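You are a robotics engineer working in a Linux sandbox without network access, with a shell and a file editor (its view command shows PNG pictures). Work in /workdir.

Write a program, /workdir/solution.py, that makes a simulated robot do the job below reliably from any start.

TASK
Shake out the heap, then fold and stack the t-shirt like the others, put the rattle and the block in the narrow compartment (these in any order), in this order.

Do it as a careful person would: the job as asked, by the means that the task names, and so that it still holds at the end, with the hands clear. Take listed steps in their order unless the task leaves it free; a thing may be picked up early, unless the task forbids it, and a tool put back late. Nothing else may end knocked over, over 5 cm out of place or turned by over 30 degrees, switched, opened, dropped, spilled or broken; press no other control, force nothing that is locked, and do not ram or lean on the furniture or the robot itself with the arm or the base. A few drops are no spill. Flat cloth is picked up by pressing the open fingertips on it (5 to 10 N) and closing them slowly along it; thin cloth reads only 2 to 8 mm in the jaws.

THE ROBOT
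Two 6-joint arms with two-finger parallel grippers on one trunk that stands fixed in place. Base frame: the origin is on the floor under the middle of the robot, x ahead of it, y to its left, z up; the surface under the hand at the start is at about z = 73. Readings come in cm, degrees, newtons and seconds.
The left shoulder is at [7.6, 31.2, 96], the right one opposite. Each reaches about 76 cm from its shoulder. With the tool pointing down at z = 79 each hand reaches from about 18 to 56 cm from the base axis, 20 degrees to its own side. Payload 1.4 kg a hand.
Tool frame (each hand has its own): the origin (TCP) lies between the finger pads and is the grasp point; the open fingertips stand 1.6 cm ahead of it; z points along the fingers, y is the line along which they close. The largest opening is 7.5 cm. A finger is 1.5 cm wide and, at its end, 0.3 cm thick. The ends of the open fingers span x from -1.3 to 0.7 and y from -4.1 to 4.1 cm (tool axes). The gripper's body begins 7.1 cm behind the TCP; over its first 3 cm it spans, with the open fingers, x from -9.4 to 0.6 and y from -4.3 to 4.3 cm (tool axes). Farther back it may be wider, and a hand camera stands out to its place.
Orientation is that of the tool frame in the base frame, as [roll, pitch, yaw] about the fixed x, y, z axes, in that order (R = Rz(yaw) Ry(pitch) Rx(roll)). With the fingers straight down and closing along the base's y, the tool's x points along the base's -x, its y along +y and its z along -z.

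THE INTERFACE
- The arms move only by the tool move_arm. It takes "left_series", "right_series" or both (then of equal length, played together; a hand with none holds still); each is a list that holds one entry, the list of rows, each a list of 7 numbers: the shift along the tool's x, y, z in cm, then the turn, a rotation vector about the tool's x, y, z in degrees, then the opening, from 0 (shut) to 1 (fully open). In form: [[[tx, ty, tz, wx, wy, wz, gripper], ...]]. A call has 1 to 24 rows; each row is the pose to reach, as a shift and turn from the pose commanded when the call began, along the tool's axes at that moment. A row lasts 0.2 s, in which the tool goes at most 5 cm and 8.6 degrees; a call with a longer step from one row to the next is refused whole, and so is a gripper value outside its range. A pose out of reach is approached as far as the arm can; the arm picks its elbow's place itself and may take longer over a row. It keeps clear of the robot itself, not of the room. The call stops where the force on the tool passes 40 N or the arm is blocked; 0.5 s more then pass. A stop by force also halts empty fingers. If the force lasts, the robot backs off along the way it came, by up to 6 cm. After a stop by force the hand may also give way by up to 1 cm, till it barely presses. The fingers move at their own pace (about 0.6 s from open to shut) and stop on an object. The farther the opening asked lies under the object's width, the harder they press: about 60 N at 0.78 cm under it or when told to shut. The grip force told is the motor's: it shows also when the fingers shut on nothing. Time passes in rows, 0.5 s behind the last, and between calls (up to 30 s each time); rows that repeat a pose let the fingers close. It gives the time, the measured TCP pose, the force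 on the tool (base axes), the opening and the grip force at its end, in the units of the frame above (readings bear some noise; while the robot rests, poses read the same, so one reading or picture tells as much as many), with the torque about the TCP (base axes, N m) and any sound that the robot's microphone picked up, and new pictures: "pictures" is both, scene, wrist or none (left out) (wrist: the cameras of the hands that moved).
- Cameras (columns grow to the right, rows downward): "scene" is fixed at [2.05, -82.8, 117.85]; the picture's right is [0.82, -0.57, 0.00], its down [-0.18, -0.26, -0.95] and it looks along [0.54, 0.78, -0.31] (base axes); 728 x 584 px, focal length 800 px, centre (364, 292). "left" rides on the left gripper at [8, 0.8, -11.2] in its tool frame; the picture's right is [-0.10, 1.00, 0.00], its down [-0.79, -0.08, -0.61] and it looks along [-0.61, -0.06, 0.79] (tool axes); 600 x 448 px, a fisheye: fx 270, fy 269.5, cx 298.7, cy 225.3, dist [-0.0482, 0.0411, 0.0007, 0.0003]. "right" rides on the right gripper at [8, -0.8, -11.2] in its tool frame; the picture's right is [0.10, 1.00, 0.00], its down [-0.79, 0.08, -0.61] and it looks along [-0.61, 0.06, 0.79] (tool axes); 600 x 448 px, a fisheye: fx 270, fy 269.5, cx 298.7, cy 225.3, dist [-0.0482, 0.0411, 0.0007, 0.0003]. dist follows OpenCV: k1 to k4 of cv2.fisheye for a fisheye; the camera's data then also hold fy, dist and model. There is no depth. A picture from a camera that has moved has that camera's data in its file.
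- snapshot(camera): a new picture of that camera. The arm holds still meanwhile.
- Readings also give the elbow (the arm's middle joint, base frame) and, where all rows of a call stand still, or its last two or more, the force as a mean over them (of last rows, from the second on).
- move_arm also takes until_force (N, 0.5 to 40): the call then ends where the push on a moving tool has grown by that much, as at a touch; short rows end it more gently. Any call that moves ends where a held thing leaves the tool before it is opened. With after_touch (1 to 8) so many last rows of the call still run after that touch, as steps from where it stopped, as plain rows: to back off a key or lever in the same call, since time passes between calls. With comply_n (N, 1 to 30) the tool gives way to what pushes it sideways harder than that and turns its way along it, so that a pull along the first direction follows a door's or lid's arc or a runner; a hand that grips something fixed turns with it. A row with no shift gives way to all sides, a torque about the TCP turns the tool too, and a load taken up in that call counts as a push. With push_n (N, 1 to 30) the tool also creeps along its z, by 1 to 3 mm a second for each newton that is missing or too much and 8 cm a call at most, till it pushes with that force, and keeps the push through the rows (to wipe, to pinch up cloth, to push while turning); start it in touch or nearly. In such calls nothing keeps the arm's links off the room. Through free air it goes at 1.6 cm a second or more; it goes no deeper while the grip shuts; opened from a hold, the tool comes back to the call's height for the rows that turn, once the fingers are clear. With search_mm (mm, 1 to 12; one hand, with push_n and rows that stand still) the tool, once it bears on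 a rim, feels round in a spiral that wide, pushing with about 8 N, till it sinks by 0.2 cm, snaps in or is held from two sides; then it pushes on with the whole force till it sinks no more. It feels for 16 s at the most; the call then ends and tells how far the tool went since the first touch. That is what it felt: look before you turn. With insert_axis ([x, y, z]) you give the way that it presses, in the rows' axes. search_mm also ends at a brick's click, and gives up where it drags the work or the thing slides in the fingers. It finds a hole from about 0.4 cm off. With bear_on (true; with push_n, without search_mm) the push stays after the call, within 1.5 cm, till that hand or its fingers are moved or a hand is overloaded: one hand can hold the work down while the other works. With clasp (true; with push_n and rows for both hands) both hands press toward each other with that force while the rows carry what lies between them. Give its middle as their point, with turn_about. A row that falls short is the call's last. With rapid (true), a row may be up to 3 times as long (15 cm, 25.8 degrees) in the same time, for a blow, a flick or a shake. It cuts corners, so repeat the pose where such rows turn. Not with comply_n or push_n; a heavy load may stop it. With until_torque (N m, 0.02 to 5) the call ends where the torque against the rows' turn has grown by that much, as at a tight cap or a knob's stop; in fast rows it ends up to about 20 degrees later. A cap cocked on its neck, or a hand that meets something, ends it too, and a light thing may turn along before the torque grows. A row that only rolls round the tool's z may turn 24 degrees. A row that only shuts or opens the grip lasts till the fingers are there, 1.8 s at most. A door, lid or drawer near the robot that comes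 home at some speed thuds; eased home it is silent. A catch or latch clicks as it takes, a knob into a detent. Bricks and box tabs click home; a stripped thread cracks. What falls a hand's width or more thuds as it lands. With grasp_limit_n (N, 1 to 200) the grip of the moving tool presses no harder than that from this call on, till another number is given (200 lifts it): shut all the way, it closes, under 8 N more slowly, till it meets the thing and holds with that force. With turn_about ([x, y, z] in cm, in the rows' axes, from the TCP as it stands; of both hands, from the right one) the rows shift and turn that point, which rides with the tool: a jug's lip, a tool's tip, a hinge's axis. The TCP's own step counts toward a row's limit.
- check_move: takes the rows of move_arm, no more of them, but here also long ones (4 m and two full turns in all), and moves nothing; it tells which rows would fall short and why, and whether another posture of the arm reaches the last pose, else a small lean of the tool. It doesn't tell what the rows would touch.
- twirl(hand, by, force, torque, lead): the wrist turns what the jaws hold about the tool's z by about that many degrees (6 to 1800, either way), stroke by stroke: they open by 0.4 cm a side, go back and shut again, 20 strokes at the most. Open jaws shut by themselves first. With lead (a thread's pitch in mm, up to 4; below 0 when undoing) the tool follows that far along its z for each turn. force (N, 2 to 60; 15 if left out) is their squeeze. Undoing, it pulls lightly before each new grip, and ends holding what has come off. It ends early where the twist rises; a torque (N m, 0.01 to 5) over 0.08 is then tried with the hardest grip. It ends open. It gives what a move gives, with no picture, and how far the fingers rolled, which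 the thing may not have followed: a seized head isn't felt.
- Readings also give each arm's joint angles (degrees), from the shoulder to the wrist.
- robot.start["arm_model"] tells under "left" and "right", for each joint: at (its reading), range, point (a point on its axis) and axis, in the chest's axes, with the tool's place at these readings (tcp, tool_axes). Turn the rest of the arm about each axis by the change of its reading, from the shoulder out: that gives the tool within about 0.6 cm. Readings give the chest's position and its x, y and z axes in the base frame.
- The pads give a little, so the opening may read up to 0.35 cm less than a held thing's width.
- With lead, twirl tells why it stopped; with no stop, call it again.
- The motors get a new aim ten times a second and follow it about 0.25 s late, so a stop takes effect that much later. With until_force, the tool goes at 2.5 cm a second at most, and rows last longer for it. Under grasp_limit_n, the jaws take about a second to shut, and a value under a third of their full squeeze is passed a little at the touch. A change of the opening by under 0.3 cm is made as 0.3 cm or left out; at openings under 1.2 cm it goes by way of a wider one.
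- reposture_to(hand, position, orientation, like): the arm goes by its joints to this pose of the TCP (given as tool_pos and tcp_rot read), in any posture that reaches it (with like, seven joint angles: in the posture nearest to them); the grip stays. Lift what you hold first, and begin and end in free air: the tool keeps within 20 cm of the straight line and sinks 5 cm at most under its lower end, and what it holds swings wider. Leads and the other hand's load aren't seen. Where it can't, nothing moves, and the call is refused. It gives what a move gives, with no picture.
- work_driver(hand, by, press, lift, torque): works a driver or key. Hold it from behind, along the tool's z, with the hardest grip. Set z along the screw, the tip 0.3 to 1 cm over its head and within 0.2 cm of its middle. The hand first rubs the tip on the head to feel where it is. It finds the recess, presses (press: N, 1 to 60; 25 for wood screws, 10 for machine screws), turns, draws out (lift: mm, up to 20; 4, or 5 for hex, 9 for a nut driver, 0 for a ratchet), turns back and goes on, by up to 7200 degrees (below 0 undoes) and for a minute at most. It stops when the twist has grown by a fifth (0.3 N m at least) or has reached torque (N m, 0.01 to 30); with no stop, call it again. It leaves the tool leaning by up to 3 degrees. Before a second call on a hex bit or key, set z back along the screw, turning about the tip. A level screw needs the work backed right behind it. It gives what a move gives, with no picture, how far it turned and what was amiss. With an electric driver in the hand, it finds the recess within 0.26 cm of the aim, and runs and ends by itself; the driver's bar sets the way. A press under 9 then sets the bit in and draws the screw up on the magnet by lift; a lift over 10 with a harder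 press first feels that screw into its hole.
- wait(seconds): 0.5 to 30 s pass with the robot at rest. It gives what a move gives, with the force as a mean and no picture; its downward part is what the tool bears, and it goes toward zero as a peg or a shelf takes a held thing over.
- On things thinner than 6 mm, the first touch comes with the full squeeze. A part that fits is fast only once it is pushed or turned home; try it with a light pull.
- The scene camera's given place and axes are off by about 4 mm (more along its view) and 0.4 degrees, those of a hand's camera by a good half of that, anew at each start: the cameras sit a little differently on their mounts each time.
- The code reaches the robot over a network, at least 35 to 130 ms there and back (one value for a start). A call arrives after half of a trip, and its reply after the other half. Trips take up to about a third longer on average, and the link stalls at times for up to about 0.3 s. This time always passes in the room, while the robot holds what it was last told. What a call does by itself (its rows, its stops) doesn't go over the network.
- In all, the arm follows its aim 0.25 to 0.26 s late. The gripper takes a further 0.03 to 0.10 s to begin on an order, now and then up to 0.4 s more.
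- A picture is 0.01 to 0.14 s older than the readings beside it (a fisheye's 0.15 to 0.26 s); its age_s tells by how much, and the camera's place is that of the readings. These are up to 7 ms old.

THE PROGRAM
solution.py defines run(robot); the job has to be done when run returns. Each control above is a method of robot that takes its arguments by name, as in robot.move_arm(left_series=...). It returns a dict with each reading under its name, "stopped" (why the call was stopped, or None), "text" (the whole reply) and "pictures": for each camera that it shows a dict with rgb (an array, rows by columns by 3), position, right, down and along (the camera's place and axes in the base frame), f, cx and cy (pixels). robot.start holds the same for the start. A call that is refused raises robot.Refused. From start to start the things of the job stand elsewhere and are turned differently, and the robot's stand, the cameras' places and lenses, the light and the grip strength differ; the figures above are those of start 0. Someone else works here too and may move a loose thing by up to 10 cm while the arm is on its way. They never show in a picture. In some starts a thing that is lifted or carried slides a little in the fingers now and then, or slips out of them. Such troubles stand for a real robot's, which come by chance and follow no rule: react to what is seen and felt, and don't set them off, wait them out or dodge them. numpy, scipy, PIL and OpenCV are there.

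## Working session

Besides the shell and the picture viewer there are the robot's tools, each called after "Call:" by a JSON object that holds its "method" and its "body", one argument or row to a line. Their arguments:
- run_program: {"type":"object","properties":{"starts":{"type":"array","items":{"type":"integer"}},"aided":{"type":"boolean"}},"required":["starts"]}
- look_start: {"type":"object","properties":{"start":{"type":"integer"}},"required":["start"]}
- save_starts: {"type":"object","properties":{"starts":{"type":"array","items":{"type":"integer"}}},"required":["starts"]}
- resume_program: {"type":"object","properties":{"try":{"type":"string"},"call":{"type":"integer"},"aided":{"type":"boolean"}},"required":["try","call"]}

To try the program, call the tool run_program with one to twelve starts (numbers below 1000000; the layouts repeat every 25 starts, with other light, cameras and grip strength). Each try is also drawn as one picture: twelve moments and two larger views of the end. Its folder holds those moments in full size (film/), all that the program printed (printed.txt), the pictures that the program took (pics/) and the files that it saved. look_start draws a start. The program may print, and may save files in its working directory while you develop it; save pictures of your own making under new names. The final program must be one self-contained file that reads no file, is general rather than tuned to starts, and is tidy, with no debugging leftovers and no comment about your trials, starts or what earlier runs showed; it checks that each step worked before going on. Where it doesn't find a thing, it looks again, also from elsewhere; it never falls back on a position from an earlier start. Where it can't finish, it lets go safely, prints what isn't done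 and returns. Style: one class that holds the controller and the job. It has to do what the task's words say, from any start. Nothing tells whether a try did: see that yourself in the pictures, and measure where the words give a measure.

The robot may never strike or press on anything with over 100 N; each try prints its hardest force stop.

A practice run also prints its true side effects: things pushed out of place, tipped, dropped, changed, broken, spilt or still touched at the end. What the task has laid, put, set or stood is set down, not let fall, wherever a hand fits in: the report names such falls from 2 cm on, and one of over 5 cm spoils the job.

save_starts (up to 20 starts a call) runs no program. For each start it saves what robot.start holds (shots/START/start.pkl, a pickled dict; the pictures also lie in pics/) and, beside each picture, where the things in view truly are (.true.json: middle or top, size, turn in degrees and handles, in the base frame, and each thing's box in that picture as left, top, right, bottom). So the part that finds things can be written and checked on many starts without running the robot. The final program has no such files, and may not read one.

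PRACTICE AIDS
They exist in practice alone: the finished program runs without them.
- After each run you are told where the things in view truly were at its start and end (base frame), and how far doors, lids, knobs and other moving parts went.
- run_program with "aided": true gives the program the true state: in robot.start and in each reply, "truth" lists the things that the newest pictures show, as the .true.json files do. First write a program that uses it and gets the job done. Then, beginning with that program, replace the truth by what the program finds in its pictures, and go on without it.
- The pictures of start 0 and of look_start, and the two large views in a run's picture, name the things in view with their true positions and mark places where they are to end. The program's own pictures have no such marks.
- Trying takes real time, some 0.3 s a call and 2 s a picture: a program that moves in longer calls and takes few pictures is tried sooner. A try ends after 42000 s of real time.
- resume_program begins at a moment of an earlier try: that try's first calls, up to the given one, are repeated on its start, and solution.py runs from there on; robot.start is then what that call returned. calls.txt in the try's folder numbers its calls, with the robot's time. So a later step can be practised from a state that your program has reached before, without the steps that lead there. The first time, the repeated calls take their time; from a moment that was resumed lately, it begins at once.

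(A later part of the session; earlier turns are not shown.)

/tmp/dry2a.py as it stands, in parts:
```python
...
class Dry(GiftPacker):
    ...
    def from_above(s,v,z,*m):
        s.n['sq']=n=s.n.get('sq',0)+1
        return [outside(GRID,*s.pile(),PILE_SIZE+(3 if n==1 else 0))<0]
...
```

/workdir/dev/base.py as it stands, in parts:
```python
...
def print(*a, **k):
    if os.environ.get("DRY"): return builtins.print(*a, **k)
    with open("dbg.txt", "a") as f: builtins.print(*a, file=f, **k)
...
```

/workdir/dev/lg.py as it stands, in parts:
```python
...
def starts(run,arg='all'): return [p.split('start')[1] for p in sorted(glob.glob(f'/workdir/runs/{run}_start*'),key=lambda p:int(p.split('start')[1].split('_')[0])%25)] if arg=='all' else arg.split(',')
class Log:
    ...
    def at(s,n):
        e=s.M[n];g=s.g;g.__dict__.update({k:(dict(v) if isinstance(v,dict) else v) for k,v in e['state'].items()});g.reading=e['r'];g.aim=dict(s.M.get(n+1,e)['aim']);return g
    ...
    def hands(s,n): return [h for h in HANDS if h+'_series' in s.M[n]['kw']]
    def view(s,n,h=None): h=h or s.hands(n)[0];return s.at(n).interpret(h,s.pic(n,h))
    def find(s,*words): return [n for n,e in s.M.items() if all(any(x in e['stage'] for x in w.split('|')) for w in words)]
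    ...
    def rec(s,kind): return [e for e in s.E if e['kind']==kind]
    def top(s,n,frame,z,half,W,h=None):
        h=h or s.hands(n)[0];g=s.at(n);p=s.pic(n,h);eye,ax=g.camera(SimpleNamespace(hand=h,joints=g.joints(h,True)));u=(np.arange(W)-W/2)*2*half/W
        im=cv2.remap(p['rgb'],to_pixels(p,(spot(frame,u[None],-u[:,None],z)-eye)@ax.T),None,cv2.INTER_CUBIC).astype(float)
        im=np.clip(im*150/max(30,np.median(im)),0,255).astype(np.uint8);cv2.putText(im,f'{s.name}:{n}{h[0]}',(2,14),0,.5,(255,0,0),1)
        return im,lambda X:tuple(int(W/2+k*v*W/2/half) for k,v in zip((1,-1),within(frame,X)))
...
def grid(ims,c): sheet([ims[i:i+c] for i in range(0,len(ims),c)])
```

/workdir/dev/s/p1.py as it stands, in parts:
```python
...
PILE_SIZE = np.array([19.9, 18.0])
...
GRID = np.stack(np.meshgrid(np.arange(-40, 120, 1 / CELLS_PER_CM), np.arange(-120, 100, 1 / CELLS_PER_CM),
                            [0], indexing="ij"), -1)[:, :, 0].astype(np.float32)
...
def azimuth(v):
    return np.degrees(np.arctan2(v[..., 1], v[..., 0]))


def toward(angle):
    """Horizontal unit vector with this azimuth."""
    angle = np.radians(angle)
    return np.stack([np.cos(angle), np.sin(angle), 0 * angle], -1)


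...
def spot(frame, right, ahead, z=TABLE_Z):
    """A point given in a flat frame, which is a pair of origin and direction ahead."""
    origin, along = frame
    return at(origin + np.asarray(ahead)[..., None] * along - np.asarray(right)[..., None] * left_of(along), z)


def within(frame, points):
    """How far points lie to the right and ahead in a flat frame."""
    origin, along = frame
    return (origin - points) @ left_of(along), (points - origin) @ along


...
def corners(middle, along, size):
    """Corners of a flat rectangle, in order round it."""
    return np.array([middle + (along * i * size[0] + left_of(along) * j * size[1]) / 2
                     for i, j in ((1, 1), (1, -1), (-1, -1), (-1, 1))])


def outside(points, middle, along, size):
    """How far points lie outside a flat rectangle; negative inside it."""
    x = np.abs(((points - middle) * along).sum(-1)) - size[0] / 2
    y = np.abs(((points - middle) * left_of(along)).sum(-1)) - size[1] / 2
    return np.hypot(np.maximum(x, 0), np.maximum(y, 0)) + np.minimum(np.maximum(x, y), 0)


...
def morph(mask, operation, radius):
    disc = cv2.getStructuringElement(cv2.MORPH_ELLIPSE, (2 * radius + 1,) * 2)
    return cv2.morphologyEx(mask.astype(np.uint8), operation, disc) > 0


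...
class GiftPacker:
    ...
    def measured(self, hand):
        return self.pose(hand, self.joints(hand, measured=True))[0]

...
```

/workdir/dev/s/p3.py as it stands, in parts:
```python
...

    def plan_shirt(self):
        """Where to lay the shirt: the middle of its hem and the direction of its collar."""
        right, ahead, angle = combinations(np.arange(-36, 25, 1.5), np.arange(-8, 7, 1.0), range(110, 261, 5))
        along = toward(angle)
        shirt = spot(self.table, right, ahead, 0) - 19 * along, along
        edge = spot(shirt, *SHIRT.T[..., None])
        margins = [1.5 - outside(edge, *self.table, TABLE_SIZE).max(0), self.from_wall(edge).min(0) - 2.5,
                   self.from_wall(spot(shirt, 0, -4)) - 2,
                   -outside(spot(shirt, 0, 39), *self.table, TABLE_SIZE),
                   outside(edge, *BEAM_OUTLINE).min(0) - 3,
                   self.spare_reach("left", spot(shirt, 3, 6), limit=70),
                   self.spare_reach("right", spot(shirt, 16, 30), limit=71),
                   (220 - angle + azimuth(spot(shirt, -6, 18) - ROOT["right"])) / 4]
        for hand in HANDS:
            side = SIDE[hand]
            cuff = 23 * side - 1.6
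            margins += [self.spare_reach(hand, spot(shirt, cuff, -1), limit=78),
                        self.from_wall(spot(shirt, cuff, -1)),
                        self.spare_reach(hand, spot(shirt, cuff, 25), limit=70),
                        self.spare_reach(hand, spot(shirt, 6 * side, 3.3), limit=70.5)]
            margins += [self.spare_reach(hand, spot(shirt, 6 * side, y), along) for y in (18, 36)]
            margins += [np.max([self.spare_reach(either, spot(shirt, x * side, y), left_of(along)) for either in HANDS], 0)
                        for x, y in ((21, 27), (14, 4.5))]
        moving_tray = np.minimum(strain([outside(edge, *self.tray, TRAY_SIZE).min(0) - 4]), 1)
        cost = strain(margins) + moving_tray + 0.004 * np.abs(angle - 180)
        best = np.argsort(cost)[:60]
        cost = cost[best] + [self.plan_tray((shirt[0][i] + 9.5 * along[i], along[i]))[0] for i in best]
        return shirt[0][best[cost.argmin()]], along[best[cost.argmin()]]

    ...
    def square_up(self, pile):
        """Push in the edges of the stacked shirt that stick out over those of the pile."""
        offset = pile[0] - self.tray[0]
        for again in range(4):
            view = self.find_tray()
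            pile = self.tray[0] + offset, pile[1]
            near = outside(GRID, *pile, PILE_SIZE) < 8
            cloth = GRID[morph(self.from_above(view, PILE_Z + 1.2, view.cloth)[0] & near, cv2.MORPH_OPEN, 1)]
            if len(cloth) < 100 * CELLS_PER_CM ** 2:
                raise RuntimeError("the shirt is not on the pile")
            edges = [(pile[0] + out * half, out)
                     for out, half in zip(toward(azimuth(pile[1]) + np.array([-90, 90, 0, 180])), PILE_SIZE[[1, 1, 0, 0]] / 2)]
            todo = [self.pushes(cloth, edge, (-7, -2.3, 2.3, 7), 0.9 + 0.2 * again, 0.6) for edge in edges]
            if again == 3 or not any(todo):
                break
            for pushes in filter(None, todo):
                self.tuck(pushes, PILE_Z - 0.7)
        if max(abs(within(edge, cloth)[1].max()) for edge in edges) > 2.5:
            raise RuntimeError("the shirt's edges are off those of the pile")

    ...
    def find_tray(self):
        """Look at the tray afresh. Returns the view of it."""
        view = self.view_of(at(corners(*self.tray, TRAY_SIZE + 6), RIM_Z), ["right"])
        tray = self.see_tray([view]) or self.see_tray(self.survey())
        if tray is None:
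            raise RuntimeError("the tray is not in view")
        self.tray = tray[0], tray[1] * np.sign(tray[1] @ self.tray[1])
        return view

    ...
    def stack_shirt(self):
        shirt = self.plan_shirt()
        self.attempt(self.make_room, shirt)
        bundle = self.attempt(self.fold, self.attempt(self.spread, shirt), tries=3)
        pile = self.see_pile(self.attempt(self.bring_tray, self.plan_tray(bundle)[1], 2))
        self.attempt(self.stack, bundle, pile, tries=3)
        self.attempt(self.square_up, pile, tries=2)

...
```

Call:
{"method": "run_program", "body": {
  "starts": [76,53,54,81,58,84,60,37,64,66,69,73],
  "aided": true
}}

```text
start 76: the program ran to its end; ended at 468 s after 257 calls; force stops 0; side effects: none; picture: runs/024_start76/film.png
truly, at the start (base frame, cm): green baby t-shirt middle [53.4, -0.4, 75.3], its own corners (two of the hem, then the upper outer ends) [[45.0, -3.9, 73.2], [52.9, -8.5, 74.5], [60.4, -8.2, 74.1], [48.2, 9.0, 73.1]], the middle of its top edge [64.5, -1.9, 74.5], 24% lying open; rattle middle [51.9, 24.1, 74.6], turned 118.0 degrees; narrow compartment top [67.8, -37.7, 73.6], turned -106.0 degrees; block middle [43.0, 34.8, 74.9], turned -144.0 degrees; folded baby t-shirt middle [50.7, -33.2, 76.6], turned -105.0 degrees; folded baby t-shirt middle [51.0, -32.8, 74.6], turned -108.0 degrees; wooden gift tray middle [55.4, -34.1, 74.3], turned -106.0 degrees
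truly, at the end (base frame, cm): green baby t-shirt middle [49.3, -33.8, 79.1], its own corners (two of the hem, then the upper outer ends) [[56.2, -35.7, 79.0], [54.6, -36.8, 78.4], [57.1, -35.6, 78.9], [47.3, -29.8, 79.1]], the middle of its top edge [58.7, -35.0, 78.6], 28% lying open; rattle middle [66.2, -42.3, 75.2], turned 75.0 degrees; narrow compartment top [66.9, -38.0, 73.6], turned -105.0 degrees; block middle [67.6, -30.9, 75.5], turned 137.0 degrees; folded baby t-shirt middle [49.2, -33.9, 76.6], turned -105.0 degrees; folded baby t-shirt middle [50.1, -33.3, 74.6], turned -107.0 degrees; wooden gift tray middle [54.4, -34.5, 74.3], turned -105.0 degrees
truly, parts that move: light switch rocker turns from -7 (shut) to 7 (open) degrees: -7 at the start, -7 to -7 on the way, -7 at the end
over 0.3
pack_toys: a move was stopped: stopped in row 1 (right hand): the held thing left the tool; the commanded pose is now the measured one

start 53: the program ran to its end; ended at 403 s after 210 calls; force stops 0; side effects: none; picture: runs/024_start53/film.png
truly, at the start (base frame, cm): green baby t-shirt middle [30.7, -10.5, 75.3], its own corners (two of the hem, then the upper outer ends) [[21.6, -10.7, 73.2], [27.3, -17.8, 74.5], [34.4, -20.2, 74.1], [29.3, 0.1, 73.1]], the middle of its top edge [40.6, -15.9, 74.5], 24% lying open; rattle middle [40.9, 24.5, 74.6], turned 109.0 degrees; narrow compartment top [55.1, -43.7, 73.6], turned -85.0 degrees; block middle [29.3, 21.2, 74.9], turned 170.0 degrees; folded baby t-shirt middle [37.4, -45.6, 76.6], turned -84.0 degrees; folded baby t-shirt middle [37.9, -44.8, 74.6], turned -86.0 degrees; wooden gift tray middle [42.2, -44.8, 74.3], turned -85.0 degrees
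truly, at the end (base frame, cm): green baby t-shirt middle [35.4, -45.4, 79.1], its own corners (two of the hem, then the upper outer ends) [[40.8, -44.5, 78.5], [43.9, -48.7, 79.0], [38.3, -42.1, 79.9], [36.5, -41.4, 78.6]], the middle of its top edge [44.9, -47.0, 78.3], 26% lying open; rattle middle [54.4, -47.3, 75.2], turned -86.0 degrees; narrow compartment top [54.7, -43.5, 73.6], turned -87.0 degrees; block middle [53.0, -37.6, 75.5], turned -177.0 degrees; folded baby t-shirt middle [37.0, -44.9, 76.6], turned -85.0 degrees; folded baby t-shirt middle [37.5, -44.3, 74.6], turned -88.0 degrees; wooden gift tray middle [41.8, -44.3, 74.3], turned -87.0 degrees
truly, parts that move: light switch rocker turns from -7 (shut) to 7 (open) degrees: -7 at the start, -7 to -7 on the way, -7 at the end
over -1.0

start 54: the program ran to its end; ended at 486 s after 243 calls; force stops 0; side effects: none; picture: runs/024_start54/film.png
truly, at the start (base frame, cm): green baby t-shirt middle [35.3, -29.7, 75.3], its own corners (two of the hem, then the upper outer ends) [[26.6, -27.1, 73.2], [29.8, -35.7, 74.5], [35.8, -40.1, 74.1], [37.2, -19.2, 73.1]], the middle of its top edge [43.0, -38.0, 74.5], 24% lying open; rattle middle [70.5, -25.7, 74.6], turned -153.0 degrees; narrow compartment top [28.4, -63.4, 73.6], turned -127.0 degrees; block middle [71.0, 4.5, 74.9], turned -92.0 degrees; folded baby t-shirt middle [14.0, -53.0, 76.6], turned -126.0 degrees; folded baby t-shirt middle [15.0, -52.7, 74.6], turned -128.0 degrees; wooden gift tray middle [18.1, -55.6, 74.3], turned -127.0 degrees
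truly, at the end (base frame, cm): green baby t-shirt middle [12.0, -55.5, 78.8], its own corners (two of the hem, then the upper outer ends) [[18.7, -58.4, 79.9], [14.5, -62.3, 78.9], [16.9, -56.2, 80.4], [16.5, -54.6, 78.8]], the middle of its top edge [20.4, -59.2, 78.6], 30% lying open; rattle middle [26.4, -69.5, 75.2], turned 54.0 degrees; narrow compartment top [28.4, -66.7, 73.6], turned -127.0 degrees; block middle [32.0, -61.5, 75.5], turned 144.0 degrees; folded baby t-shirt middle [14.0, -56.3, 76.6], turned -125.0 degrees; folded baby t-shirt middle [14.9, -56.2, 74.6], turned -128.0 degrees; wooden gift tray middle [18.1, -59.0, 74.3], turned -127.0 degrees
truly, parts that move: light switch rocker turns from -7 (shut) to 7 (open) degrees: -7 at the start, -7 to -7 on the way, -7 at the end
over -1.0
pack_toys: the block could not be picked up

start 81: the program ran to its end; ended at 450 s after 232 calls; force stops 0; side effects: baby tee is still touched; picture: runs/024_start81/film.png
truly, at the start (base frame, cm): green baby t-shirt middle [41.0, -31.5, 75.3], its own corners (two of the hem, then the upper outer ends) [[33.8, -25.9, 73.2], [33.7, -35.0, 74.5], [37.7, -41.3, 74.1], [46.6, -22.3, 73.1]], the middle of its top edge [45.2, -41.9, 74.5], 24% lying open; rattle middle [58.0, 2.8, 74.6], turned -12.0 degrees; narrow compartment top [24.0, -61.8, 73.6], turned -144.0 degrees; block middle [43.2, -11.3, 74.9], turned -13.0 degrees; folded baby t-shirt middle [13.3, -47.6, 76.6], turned -143.0 degrees; folded baby t-shirt middle [13.9, -47.7, 74.6], turned -145.0 degrees; wooden gift tray middle [16.5, -51.3, 74.3], turned -144.0 degrees
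truly, at the end (base frame, cm): green baby t-shirt middle [14.5, -51.5, 79.1], its own corners (two of the hem, then the upper outer ends) [[19.4, -55.9, 80.2], [17.3, -59.7, 78.9], [20.1, -51.2, 80.3], [22.3, -52.0, 78.6]], the middle of its top edge [19.1, -59.7, 78.2], 26% lying open; rattle middle [23.8, -65.8, 75.2], turned -140.0 degrees; narrow compartment top [26.5, -64.3, 73.6], turned -141.0 degrees; block middle [31.0, -59.0, 75.5], turned -36.0 degrees; folded baby t-shirt middle [15.2, -50.7, 76.6], turned -140.0 degrees; folded baby t-shirt middle [15.8, -50.8, 74.6], turned -143.0 degrees; wooden gift tray middle [18.5, -54.3, 74.3], turned -141.0 degrees
truly, parts that move: light switch rocker turns from -7 (shut) to 7 (open) degrees: -7 at the start, -7 to -7 on the way, -7 at the end
over 0.3

start 58: the program ran to its end; ended at 490 s after 236 calls; force stops 0; side effects: none; picture: runs/024_start58/film.png
truly, at the start (base frame, cm): green baby t-shirt middle [33.4, -42.1, 75.3], its own corners (two of the hem, then the upper outer ends) [[24.5, -40.2, 73.2], [28.5, -48.4, 74.5], [34.8, -52.4, 74.1], [34.4, -31.4, 73.1]], the middle of its top edge [41.8, -49.6, 74.5], 24% lying open; rattle middle [57.6, -0.3, 74.6], turned 117.0 degrees; narrow compartment top [23.4, -70.6, 73.6], turned -144.0 degrees; block middle [55.5, -15.6, 74.9], turned 109.0 degrees; folded baby t-shirt middle [12.6, -56.5, 76.6], turned -143.0 degrees; folded baby t-shirt middle [13.3, -56.6, 74.6], turned -145.0 degrees; wooden gift tray middle [15.8, -60.2, 74.3], turned -144.0 degrees
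truly, at the end (base frame, cm): green baby t-shirt middle [8.7, -57.6, 78.8], its own corners (two of the hem, then the upper outer ends) [[14.3, -60.2, 78.5], [6.0, -63.3, 78.5], [13.0, -62.4, 77.8], [10.9, -60.1, 79.3]], the middle of its top edge [16.8, -65.9, 77.8], 32% lying open; rattle middle [20.1, -75.6, 75.2], turned -143.0 degrees; narrow compartment top [22.7, -73.1, 73.6], turned -142.0 degrees; block middle [27.7, -68.9, 75.5], turned 38.0 degrees; folded baby t-shirt middle [11.6, -59.2, 76.6], turned -141.0 degrees; folded baby t-shirt middle [12.2, -59.4, 74.6], turned -144.0 degrees; wooden gift tray middle [14.8, -62.9, 74.3], turned -142.0 degrees
truly, parts that move: light switch rocker turns from -7 (shut) to 7 (open) degrees: -7 at the start, -7 to -7 on the way, -7 at the end
over 0.3
square_up: an arm could not follow its way
square_up: an arm could not follow its way
Not done: folding and stacking the shirt neatly (an arm could not follow its way).

start 84: the program ran to its end; ended at 521 s after 266 calls; force stops 0; side effects: none; picture: runs/024_start84/film.png
truly, at the start (base frame, cm): green baby t-shirt middle [49.6, -5.7, 75.3], its own corners (two of the hem, then the upper outer ends) [[43.4, 1.0, 73.2], [41.9, -8.0, 74.5], [44.8, -14.9, 74.1], [56.6, 2.4, 73.1]], the middle of its top edge [52.1, -16.7, 74.5], 24% lying open; rattle middle [67.6, 14.9, 74.6], turned -97.0 degrees; narrow compartment top [30.0, -47.1, 73.6], turned -138.0 degrees; block middle [51.2, 21.8, 74.9], turned 148.0 degrees; folded baby t-shirt middle [18.0, -34.1, 76.6], turned -137.0 degrees; folded baby t-shirt middle [18.7, -34.1, 74.6], turned -140.0 degrees; wooden gift tray middle [21.5, -37.5, 74.3], turned -138.0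 degrees
truly, at the end (base frame, cm): green baby t-shirt middle [50.4, -5.9, 73.8], its own corners (two of the hem, then the upper outer ends) [[55.4, -6.7, 73.2], [50.6, -27.1, 73.2], [69.9, -10.5, 73.2], [32.5, 9.4, 73.9]], the middle of its top edge [55.6, 6.7, 73.2], 60% lying open; rattle middle [29.7, -50.5, 75.2], turned -139.0 degrees; narrow compartment top [32.5, -47.5, 73.6], turned -139.0 degrees; block middle [37.0, -43.5, 75.5], turned 71.0 degrees; folded baby t-shirt middle [20.5, -34.4, 76.6], turned -138.0 degrees; folded baby t-shirt middle [21.2, -34.4, 74.6], turned -140.0 degrees; wooden gift tray middle [24.0, -37.8, 74.3], turned -139.0 degrees
truly, parts that move: light switch rocker turns from -7 (shut) to 7 (open) degrees: -7 at the start, -7 to -7 on the way, -7 at the end
over 0.3
spread: the shirt does not lie open
spread: the shirt does not lie open
spread: the shirt does not lie open
spread: the shirt does not lie open
Not done: folding and stacking the shirt neatly (the shirt does not lie open).

start 60: the program ran to its end; ended at 472 s after 226 calls; force stops 0; side effects: none; picture: runs/024_start60/film.png
truly, at the start (base frame, cm): green baby t-shirt middle [42.3, -37.8, 75.3], its own corners (two of the hem, then the upper outer ends) [[34.8, -32.6, 73.2], [35.3, -41.8, 74.5], [39.6, -47.9, 74.1], [47.4, -28.3, 73.1]], the middle of its top edge [47.1, -48.0, 74.5], 24% lying open; rattle middle [62.8, -11.0, 74.6], turned -171.0 degrees; narrow compartment top [31.7, -71.7, 73.6], turned -131.0 degrees; block middle [44.6, -7.8, 74.9], turned 160.0 degrees; folded baby t-shirt middle [18.0, -60.4, 76.6], turned -130.0 degrees; folded baby t-shirt middle [18.9, -60.3, 74.6], turned -132.0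 degrees; wooden gift tray middle [21.9, -63.3, 74.3], turned -131.0 degrees
truly, at the end (base frame, cm): green baby t-shirt middle [15.7, -59.4, 79.2], its own corners (two of the hem, then the upper outer ends) [[21.0, -61.9, 78.5], [15.4, -64.9, 78.1], [20.7, -63.9, 78.5], [20.8, -58.0, 78.7]], the middle of its top edge [25.3, -65.8, 77.9], 30% lying open; rattle middle [28.8, -74.2, 75.2], turned 49.0 degrees; narrow compartment top [31.6, -71.5, 73.6], turned -132.0 degrees; block middle [35.1, -66.6, 75.5], turned 47.0 degrees; folded baby t-shirt middle [18.2, -59.8, 76.6], turned -129.0 degrees; folded baby t-shirt middle [19.0, -60.0, 74.6], turned -133.0 degrees; wooden gift tray middle [22.0, -63.0, 74.3], turned -132.0 degrees
truly, parts that move: light switch rocker turns from -7 (shut) to 7 (open) degrees: -7 at the start, -7 to -7 on the way, -7 at the end
over -1.0

start 37: the program ran to its end; ended at 472 s after 235 calls; force stops 0; side effects: none; picture: runs/024_start37/film.png
truly, at the start (base frame, cm): green baby t-shirt middle [47.9, -0.1, 75.3], its own corners (two of the hem, then the upper outer ends) [[39.1, -2.3, 73.2], [46.2, -8.0, 74.5], [53.7, -8.7, 74.1], [44.1, 10.0, 73.1]], the middle of its top edge [58.7, -3.1, 74.5], 24% lying open; rattle middle [51.4, 37.2, 74.6], turned -173.0 degrees; narrow compartment top [65.9, -32.3, 73.6], turned -84.0 degrees; block middle [38.1, 42.5, 74.9], turned -71.0 degrees; folded baby t-shirt middle [48.3, -34.6, 76.6], turned -83.0 degrees; folded baby t-shirt middle [48.8, -33.7, 74.6], turned -85.0 degrees; wooden gift tray middle [53.1, -33.7, 74.3], turned -84.0 degrees
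truly, at the end (base frame, cm): green baby t-shirt middle [46.7, -35.4, 79.1], its own corners (two of the hem, then the upper outer ends) [[55.0, -38.1, 79.6], [55.8, -38.4, 79.0], [51.2, -34.3, 80.0], [42.9, -34.3, 79.4]], the middle of its top edge [55.0, -32.7, 80.3], 28% lying open; rattle middle [65.7, -36.4, 75.2], turned 97.0 degrees; narrow compartment top [65.5, -32.1, 73.6], turned -83.0 degrees; block middle [64.3, -25.9, 75.5], turned -173.0 degrees
truly, parts that move: light switch rocker turns from -7 (shut) to 7 (open) degrees: -7 at the start, -7 to -7 on the way, -7 at the end
over -1.0

start 64: the program ran to its end; ended at 442 s after 238 calls; force stops 0; side effects: none; picture: runs/024_start64/film.png
truly, at the start (base frame, cm): green baby t-shirt middle [35.7, -5.0, 75.3], its own corners (two of the hem, then the upper outer ends) [[27.2, -8.3, 73.2], [35.0, -13.1, 74.5], [42.5, -12.9, 74.1], [30.7, 4.5, 73.1]], the middle of its top edge [46.8, -6.8, 74.5], 24% lying open; rattle middle [34.6, 18.8, 74.6], turned -57.0 degrees; narrow compartment top [57.1, -48.5, 73.6], turned -110.0 degrees; block middle [28.6, 33.3, 74.9], turned -99.0 degrees; folded baby t-shirt middle [40.4, -42.6, 76.6], turned -109.0 degrees; folded baby t-shirt middle [40.7, -42.4, 74.6], turned -112.0 degrees; wooden gift tray middle [45.1, -44.0, 74.3], turned -110.0 degrees; light switch rocker middle [68.6, 42.0, 114.3], turned to -7.0 degrees (shut -7.0, open 7.0)
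truly, at the end (base frame, cm): green baby t-shirt middle [40.2, -42.2, 79.0], its own corners (two of the hem, then the upper outer ends) [[49.7, -44.7, 80.1], [45.9, -48.9, 78.6], [44.1, -37.8, 80.2], [43.5, -43.6, 78.1]], the middle of its top edge [48.4, -44.2, 79.9], 27% lying open; rattle middle [56.0, -52.7, 75.2], turned 70.0 degrees; narrow compartment top [57.1, -48.4, 73.6], turned -110.0 degrees; block middle [59.3, -42.8, 75.5], turned 100.0 degrees; folded baby t-shirt middle [40.0, -42.4, 76.6], turned -109.0 degrees; light switch rocker middle [68.6, 42.0, 114.3], turned to -7.0 degrees (shut -7.0, open 7.0)
truly, parts that move: light switch rocker turns from -7 (shut) to 7 (open) degrees: -7 at the start, -7 to -7 on the way, -7 at the end; door lever turns from 0 (shut) to 40 (open) degrees: -0 at the start, -0 to -0 on the way, -0 at the end
over -1.0
pack_toys: a move was stopped: stopped in row 4 (left hand): the held thing left the tool; the commanded pose is now the measured one

start 66: the program ran to its end; ended at 424 s after 203 calls; force stops 0; side effects: none; picture: runs/024_start66/film.png
truly, at the start (base frame, cm): green baby t-shirt middle [44.7, -28.9, 75.3], its own corners (two of the hem, then the upper outer ends) [[36.1, -31.8, 73.2], [43.7, -36.9, 74.5], [51.2, -37.1, 74.1], [40.2, -19.2, 73.1]], the middle of its top edge [55.8, -31.1, 74.5], 24% lying open; rattle middle [40.7, -4.9, 74.6], turned -47.0 degrees; narrow compartment top [64.3, -59.4, 73.6], turned -83.0 degrees; block middle [51.2, 15.9, 74.9], turned -176.0 degrees; folded baby t-shirt middle [46.7, -61.9, 76.6], turned -82.0 degrees; folded baby t-shirt middle [47.2, -61.0, 74.6], turned -84.0 degrees; wooden gift tray middle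 [51.5, -61.0, 74.3], turned -83.0 degrees
truly, at the end (base frame, cm): green baby t-shirt middle [45.5, -62.4, 79.2], its own corners (two of the hem, then the upper outer ends) [[52.5, -58.8, 78.7], [50.6, -60.6, 78.5], [50.9, -59.8, 80.1], [44.4, -59.5, 78.2]], the middle of its top edge [54.3, -59.9, 78.0], 25% lying open; rattle middle [64.1, -63.4, 75.2], turned -84.0 degrees; narrow compartment top [63.8, -59.6, 73.6], turned -84.0 degrees; block middle [63.1, -53.5, 75.5], turned 154.0 degrees
truly, parts that move: light switch rocker turns from -7 (shut) to 7 (open) degrees: -7 at the start, -7 to -7 on the way, -7 at the end
over 0.3

start 69: the program ran to its end; ended at 543 s after 265 calls; force stops 0; side effects: none; picture: runs/024_start69/film.png
truly, at the start (base frame, cm): green baby t-shirt middle [36.6, -39.6, 75.3], its own corners (two of the hem, then the upper outer ends) [[29.1, -34.4, 73.2], [29.5, -43.5, 74.5], [33.9, -49.6, 74.1], [41.6, -30.1, 73.1]], the middle of its top edge [41.4, -49.7, 74.5], 24% lying open; rattle middle [66.1, -15.3, 74.6], turned -34.0 degrees; narrow compartment top [21.3, -74.3, 73.6], turned -120.0 degrees; block middle [41.0, -12.0, 74.9], turned -97.0 degrees; folded baby t-shirt middle [5.8, -65.7, 76.6], turned -119.0 degrees; folded baby t-shirt middle [6.7, -65.2, 74.6], turned -122.0 degrees; wooden gift tray middle [10.2, -67.8, 74.3], turned -120.0 degrees
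truly, at the end (base frame, cm): green baby t-shirt middle [4.2, -63.8, 78.4], its own corners (two of the hem, then the upper outer ends) [[17.9, -64.9, 75.6], [9.1, -73.0, 79.5], [-3.6, -67.3, 78.9], [15.3, -58.5, 73.7]], the middle of its top edge [9.6, -70.3, 79.5], 33% lying open; rattle middle [19.7, -78.1, 75.2], turned -120.0 degrees; narrow compartment top [21.8, -74.6, 73.6], turned -120.0 degrees; block middle [24.2, -68.3, 75.5], turned -120.0 degrees; folded baby t-shirt middle [6.1, -66.6, 76.6], turned -120.0 degrees
truly, parts that move: light switch rocker turns from -7 (shut) to 7 (open) degrees: -7 at the start, -7 to -7 on the way, -7 at the end
over -1.0
square_up: an arm could not follow its way
square_up: an arm could not follow its way
Not done: folding and stacking the shirt neatly (an arm could not follow its way).

start 73: the program ran to its end; ended at 394 s after 213 calls; force stops 0; side effects: none; picture: runs/024_start73/film.png
truly, at the start (base frame, cm): green baby t-shirt middle [47.5, 10.5, 75.3], its own corners (two of the hem, then the upper outer ends) [[39.7, 5.8, 73.2], [48.2, 2.5, 74.5], [55.6, 3.9, 74.1], [41.0, 19.1, 73.1]], the middle of its top edge [58.8, 10.7, 74.5], 24% lying open; rattle middle [48.3, 32.0, 74.6], turned 156.0 degrees; narrow compartment top [65.2, -33.3, 73.6], turned -106.0 degrees; block middle [33.2, 46.7, 74.9], turned -21.0 degrees; folded baby t-shirt middle [48.1, -28.8, 76.6], turned -105.0 degrees; folded baby t-shirt middle [48.5, -28.5, 74.6], turned -107.0 degrees
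truly, at the end (base frame, cm): green baby t-shirt middle [46.2, -28.7, 79.0], its own corners (two of the hem, then the upper outer ends) [[56.3, -29.0, 78.8], [51.1, -33.7, 79.2], [52.1, -29.8, 78.4], [44.8, -27.8, 78.2]], the middle of its top edge [55.7, -28.7, 79.6], 28% lying open; rattle middle [63.7, -36.6, 75.2], turned -104.0 degrees; narrow compartment top [64.5, -32.3, 73.6], turned -105.0 degrees; block middle [65.5, -25.7, 75.5], turned 138.0 degrees; folded baby t-shirt middle [47.3, -28.1, 76.6], turned -104.0 degrees; folded baby t-shirt middle [47.7, -27.8, 74.6], turned -106.0 degrees; wooden gift tray middle [52.1, -29.0, 74.3], turned -105.0 degrees
truly, parts that move: light switch rocker turns from -7 (shut) to 7 (open) degrees: -7 at the start, -7 to -7 on the way, -7 at the end
over -1.0
```

```bash
cd /workdir/dev && python fv.py 024 76,53,54,81,58,60 && cp /tmp/v.png /tmp/v1.png && python fv.py 024 37,64,66,69,73,84
```

```text
(no output)
```

View /tmp/v1.png

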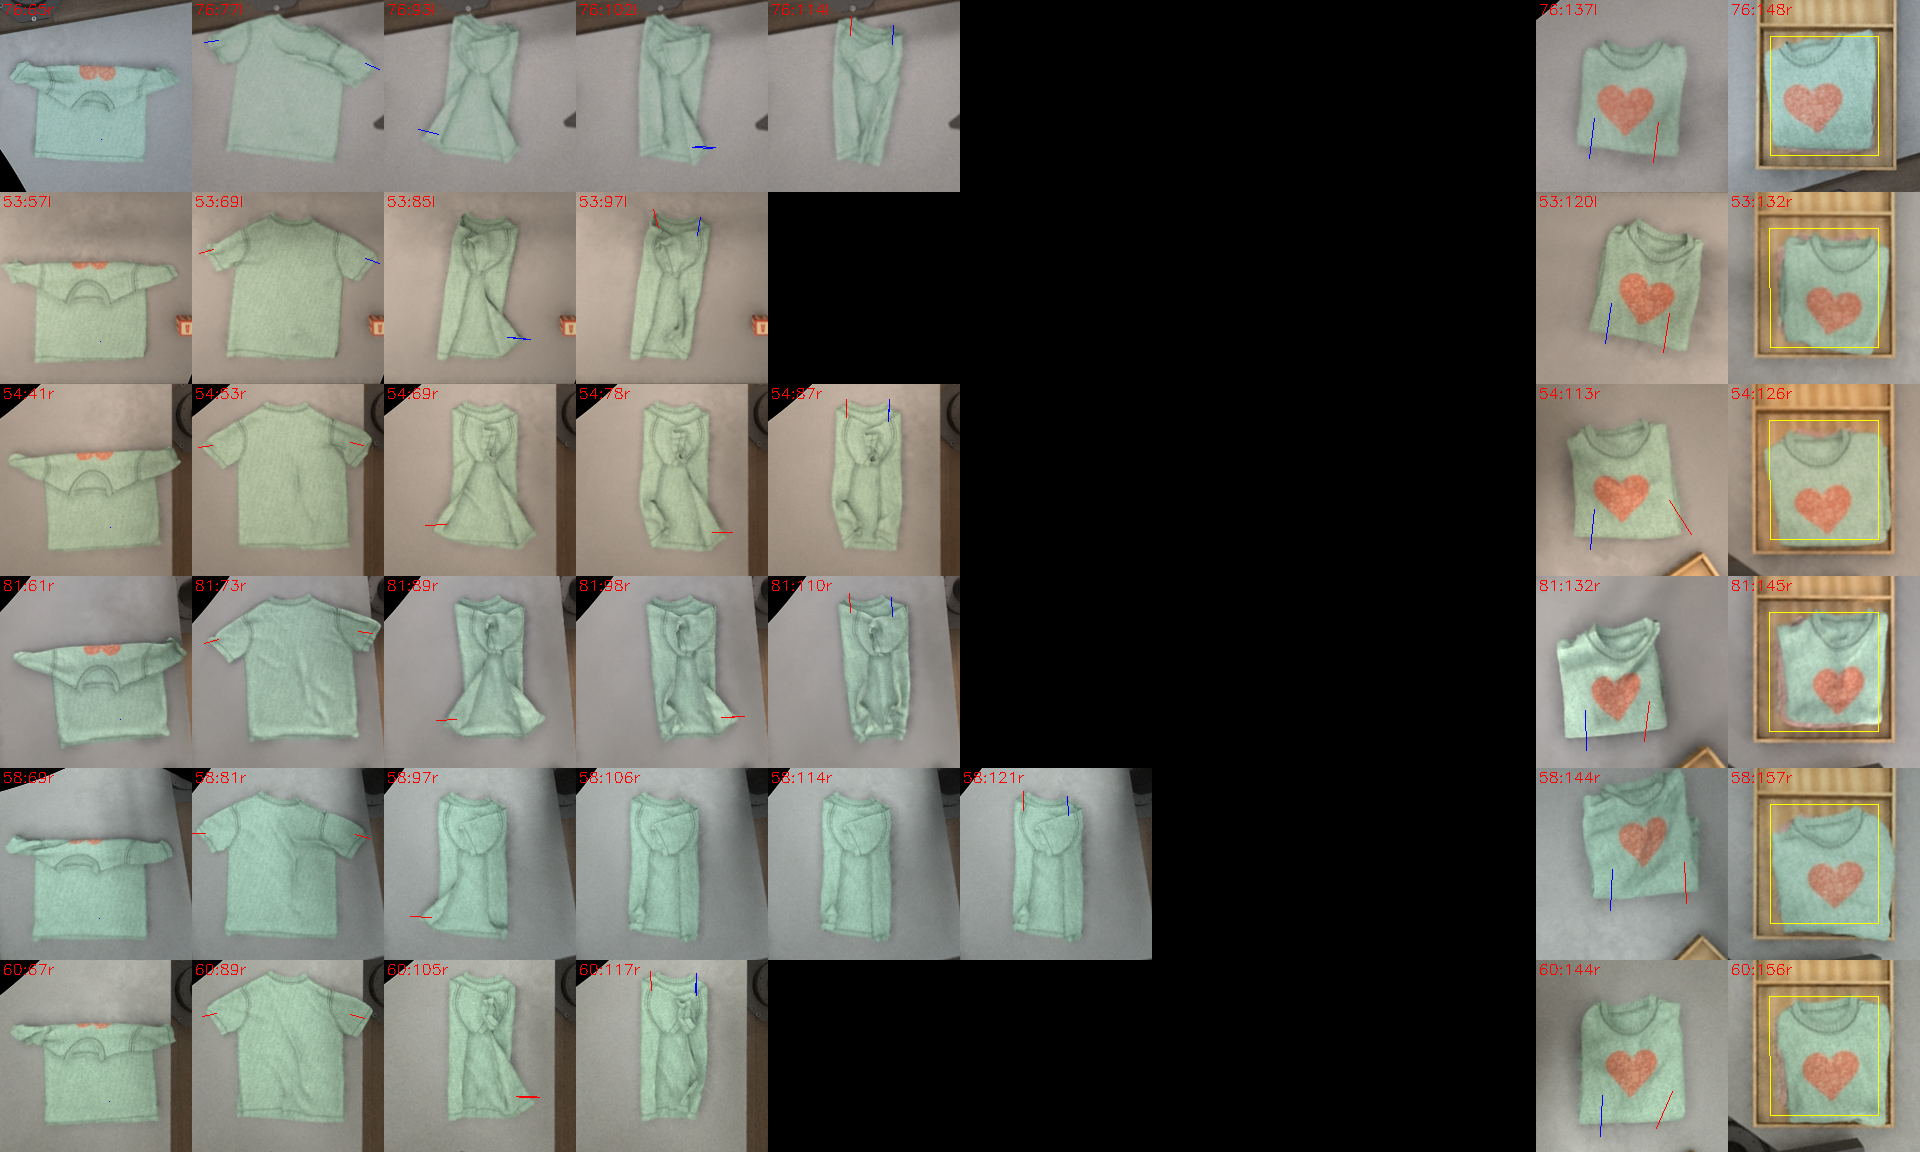

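View /tmp/v.png

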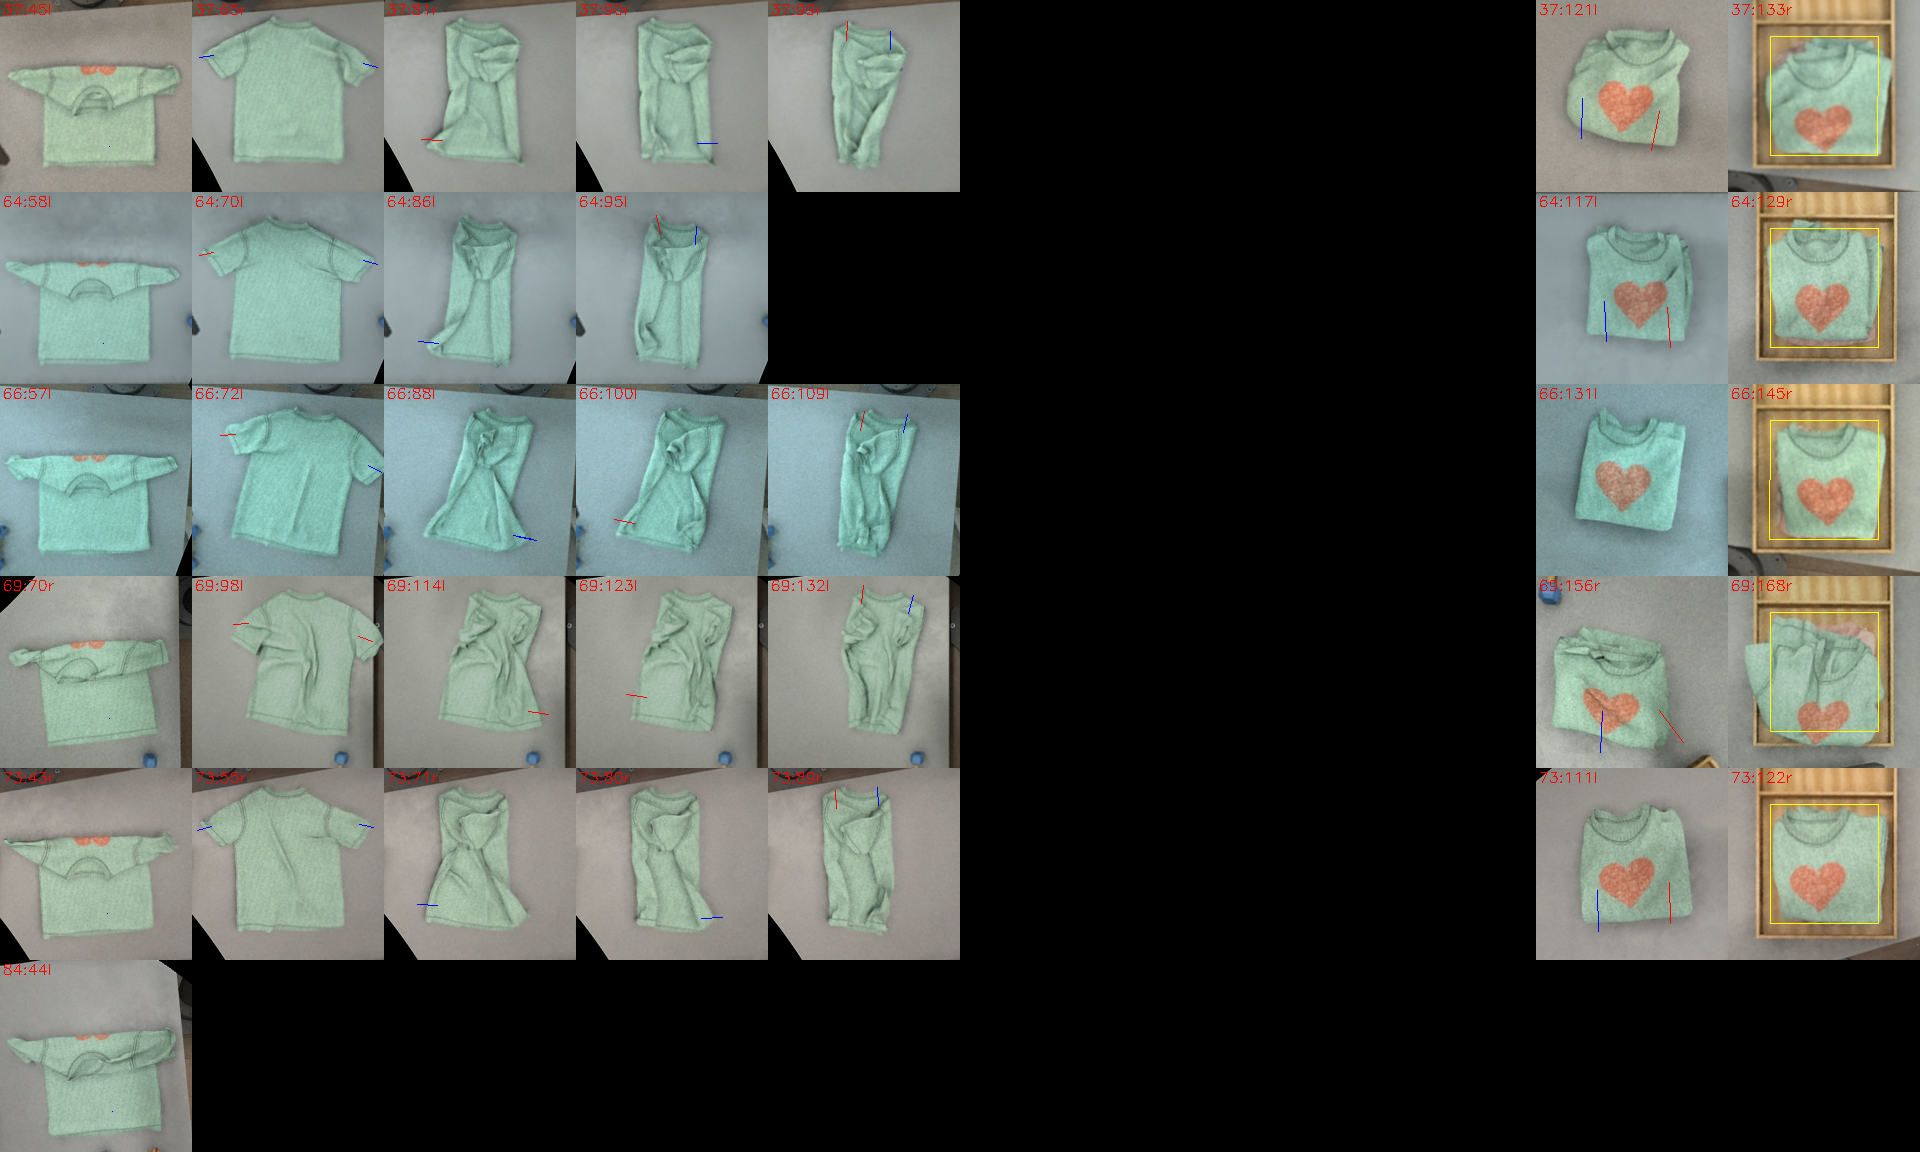

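```bash
cd /workdir/dev && cat > sq.py <<'E'
"""sq.py RUN starts: the looks of square_up and the last look at the tray"""
from lg import *
ims=[];W=190
for s in starts(*sys.argv[1:3]):
    L=Log(sys.argv[1],s);u=lambda a:[n for n in a if n+1 not in a];ns=u(L.find('look','square_up'))
    if not ns: continue
    P=L.rec('see_pile')[-1];t0=L.M[P['n']+1]['state']['tray'];off=within(t0,P['out'][0]);da=azimuth(P['out'][1])-azimuth(t0[1]);row=[];txt=[]
    for n in (ns if len(ns)<5 else ns[:3]+ns[-1:])+u(L.find('look','find_tray'))[-1:]:
        t=[e for e in L.rec('see_tray') if e['n']==n][0]['out'];fr=(spot(t,*off),toward(azimuth(t[1])+da))
        im,px=L.top(n,fr,78.6,15,W);cv2.polylines(im,[np.array([px(p) for p in corners(*fr,PILE_SIZE)])],True,(255,255,0),1);row.append(im)
        v=L.view(n);c=GRID[morph(L.g.from_above(v,78.6,v.cloth)[0]&(outside(GRID,*fr,PILE_SIZE)<8),cv2.MORPH_OPEN,1)]
        if len(c): x,y=within(fr,c);txt.append('L%+.1f R%+.1f F%+.1f C%+.1f'%(-x.min()-9,x.max()-9,-y.min()-9.95,y.max()-9.95))
    print(s,' | '.join(txt));ims+=row[:-1]+[0*row[0]]*(5-len(row))+row[-1:]
grid(ims,10)
E
python sq.py 024 all; cp /tmp/v.png /tmp/v1.png
cat > sm.py <<'E'
"""sm.py RUN starts: all looks of smooth and pick_sleeves"""
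from lg import *
ims=[]
for s in starts(*sys.argv[1:3]):
    L=Log(sys.argv[1],s);sh=L.rec('plan_shirt')[0]['out'];a=L.find('look','smooth')
    for n in [n for n in a if n+1 not in a and n+2 not in a]:
        im,px=L.top(n,(spot(sh,0,19),sh[1]),73.6,27,230);ims.append(im);t=[]
        for k in range(n+1,n+14):
            if k not in L.M or 'look' in L.M[k]['stage']: break
            if L.M[k]['stage'][-1] in ('brush','lower'):
                g=L.at(k)
                for h in L.hands(k):
                    p=g.measured(h)
                    if p[2]<76.5: cv2.circle(im,px(p),2,(255,0,0) if h=='right' else (0,0,255),-1)
grid(ims,8)
E
python sm.py 024 84,69,37,60
```

```text
76 L+1.4 R-0.6 F-1.6 C+1.4 | L+0.6 R+0.2 F-0.9 C+0.3 | L+0.7 R+0.4 F-1.2 C+0.5
53 L-1.1 R+1.7 F+1.2 C-0.8 | L-1.0 R+0.9 F+1.0 C-0.8 | L-0.9 R+1.2 F+1.3 C-1.1
54 L+1.2 R+1.5 F+0.6 C-1.1 | L+1.1 R+1.2 F+0.9 C-1.3 | L+1.3 R+0.9 F+0.9 C-1.2 | L+1.3 R+0.9 F+0.7 C-1.1 | L+1.4 R+0.8 F+0.9 C-1.3
81 L-0.8 R+1.4 F-1.4 C+0.7 | L-0.7 R+0.6 F-1.6 C+0.7 | L-0.5 R+0.8 F-1.1 C+0.4
58 L-0.0 R+2.5 F+2.2 C+0.3 | L+0.2 R+1.7 F+2.2 C+0.4 | L+0.3 R+1.6 F+2.3 C+0.3
60 L-1.0 R+1.8 F+1.5 C+0.4 | L-1.1 R+1.5 F+1.2 C+0.4 | L-0.7 R+1.1 F+1.2 C+0.3 | L-1.0 R+1.3 F+1.2 C+0.4
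37 L+1.1 R+2.0 F-0.5 C+0.6 | L+0.9 R+2.0 F-0.4 C+0.6 | L+0.9 R+1.7 F-0.5 C+0.5 | L+0.9 R+1.5 F-0.4 C+0.6 | L+0.8 R+1.6 F-0.7 C+0.8
64 L+0.7 R+0.7 F-1.6 C+1.9 | L+0.8 R+0.7 F-1.3 C+1.3 | L+0.7 R+0.7 F-1.2 C+1.0 | L+0.6 R+0.7 F-1.2 C+0.8
66 L-0.9 R+1.1 F-0.4 C+0.2 | L-0.6 R+0.6 F-0.5 C+0.0 | L-1.1 R+0.8 F-1.0 C+0.1
69 L+4.5 R+0.5 F+2.0 C+0.0 | L+3.6 R+0.4 F+2.0 C+0.1 | L+3.5 R+1.6 F+2.1 C+0.5
73 L+0.3 R+0.9 F-0.5 C+0.3 | L+0.0 R+0.9 F-0.5 C+0.4 | L+0.2 R+0.8 F-0.7 C+0.4
```

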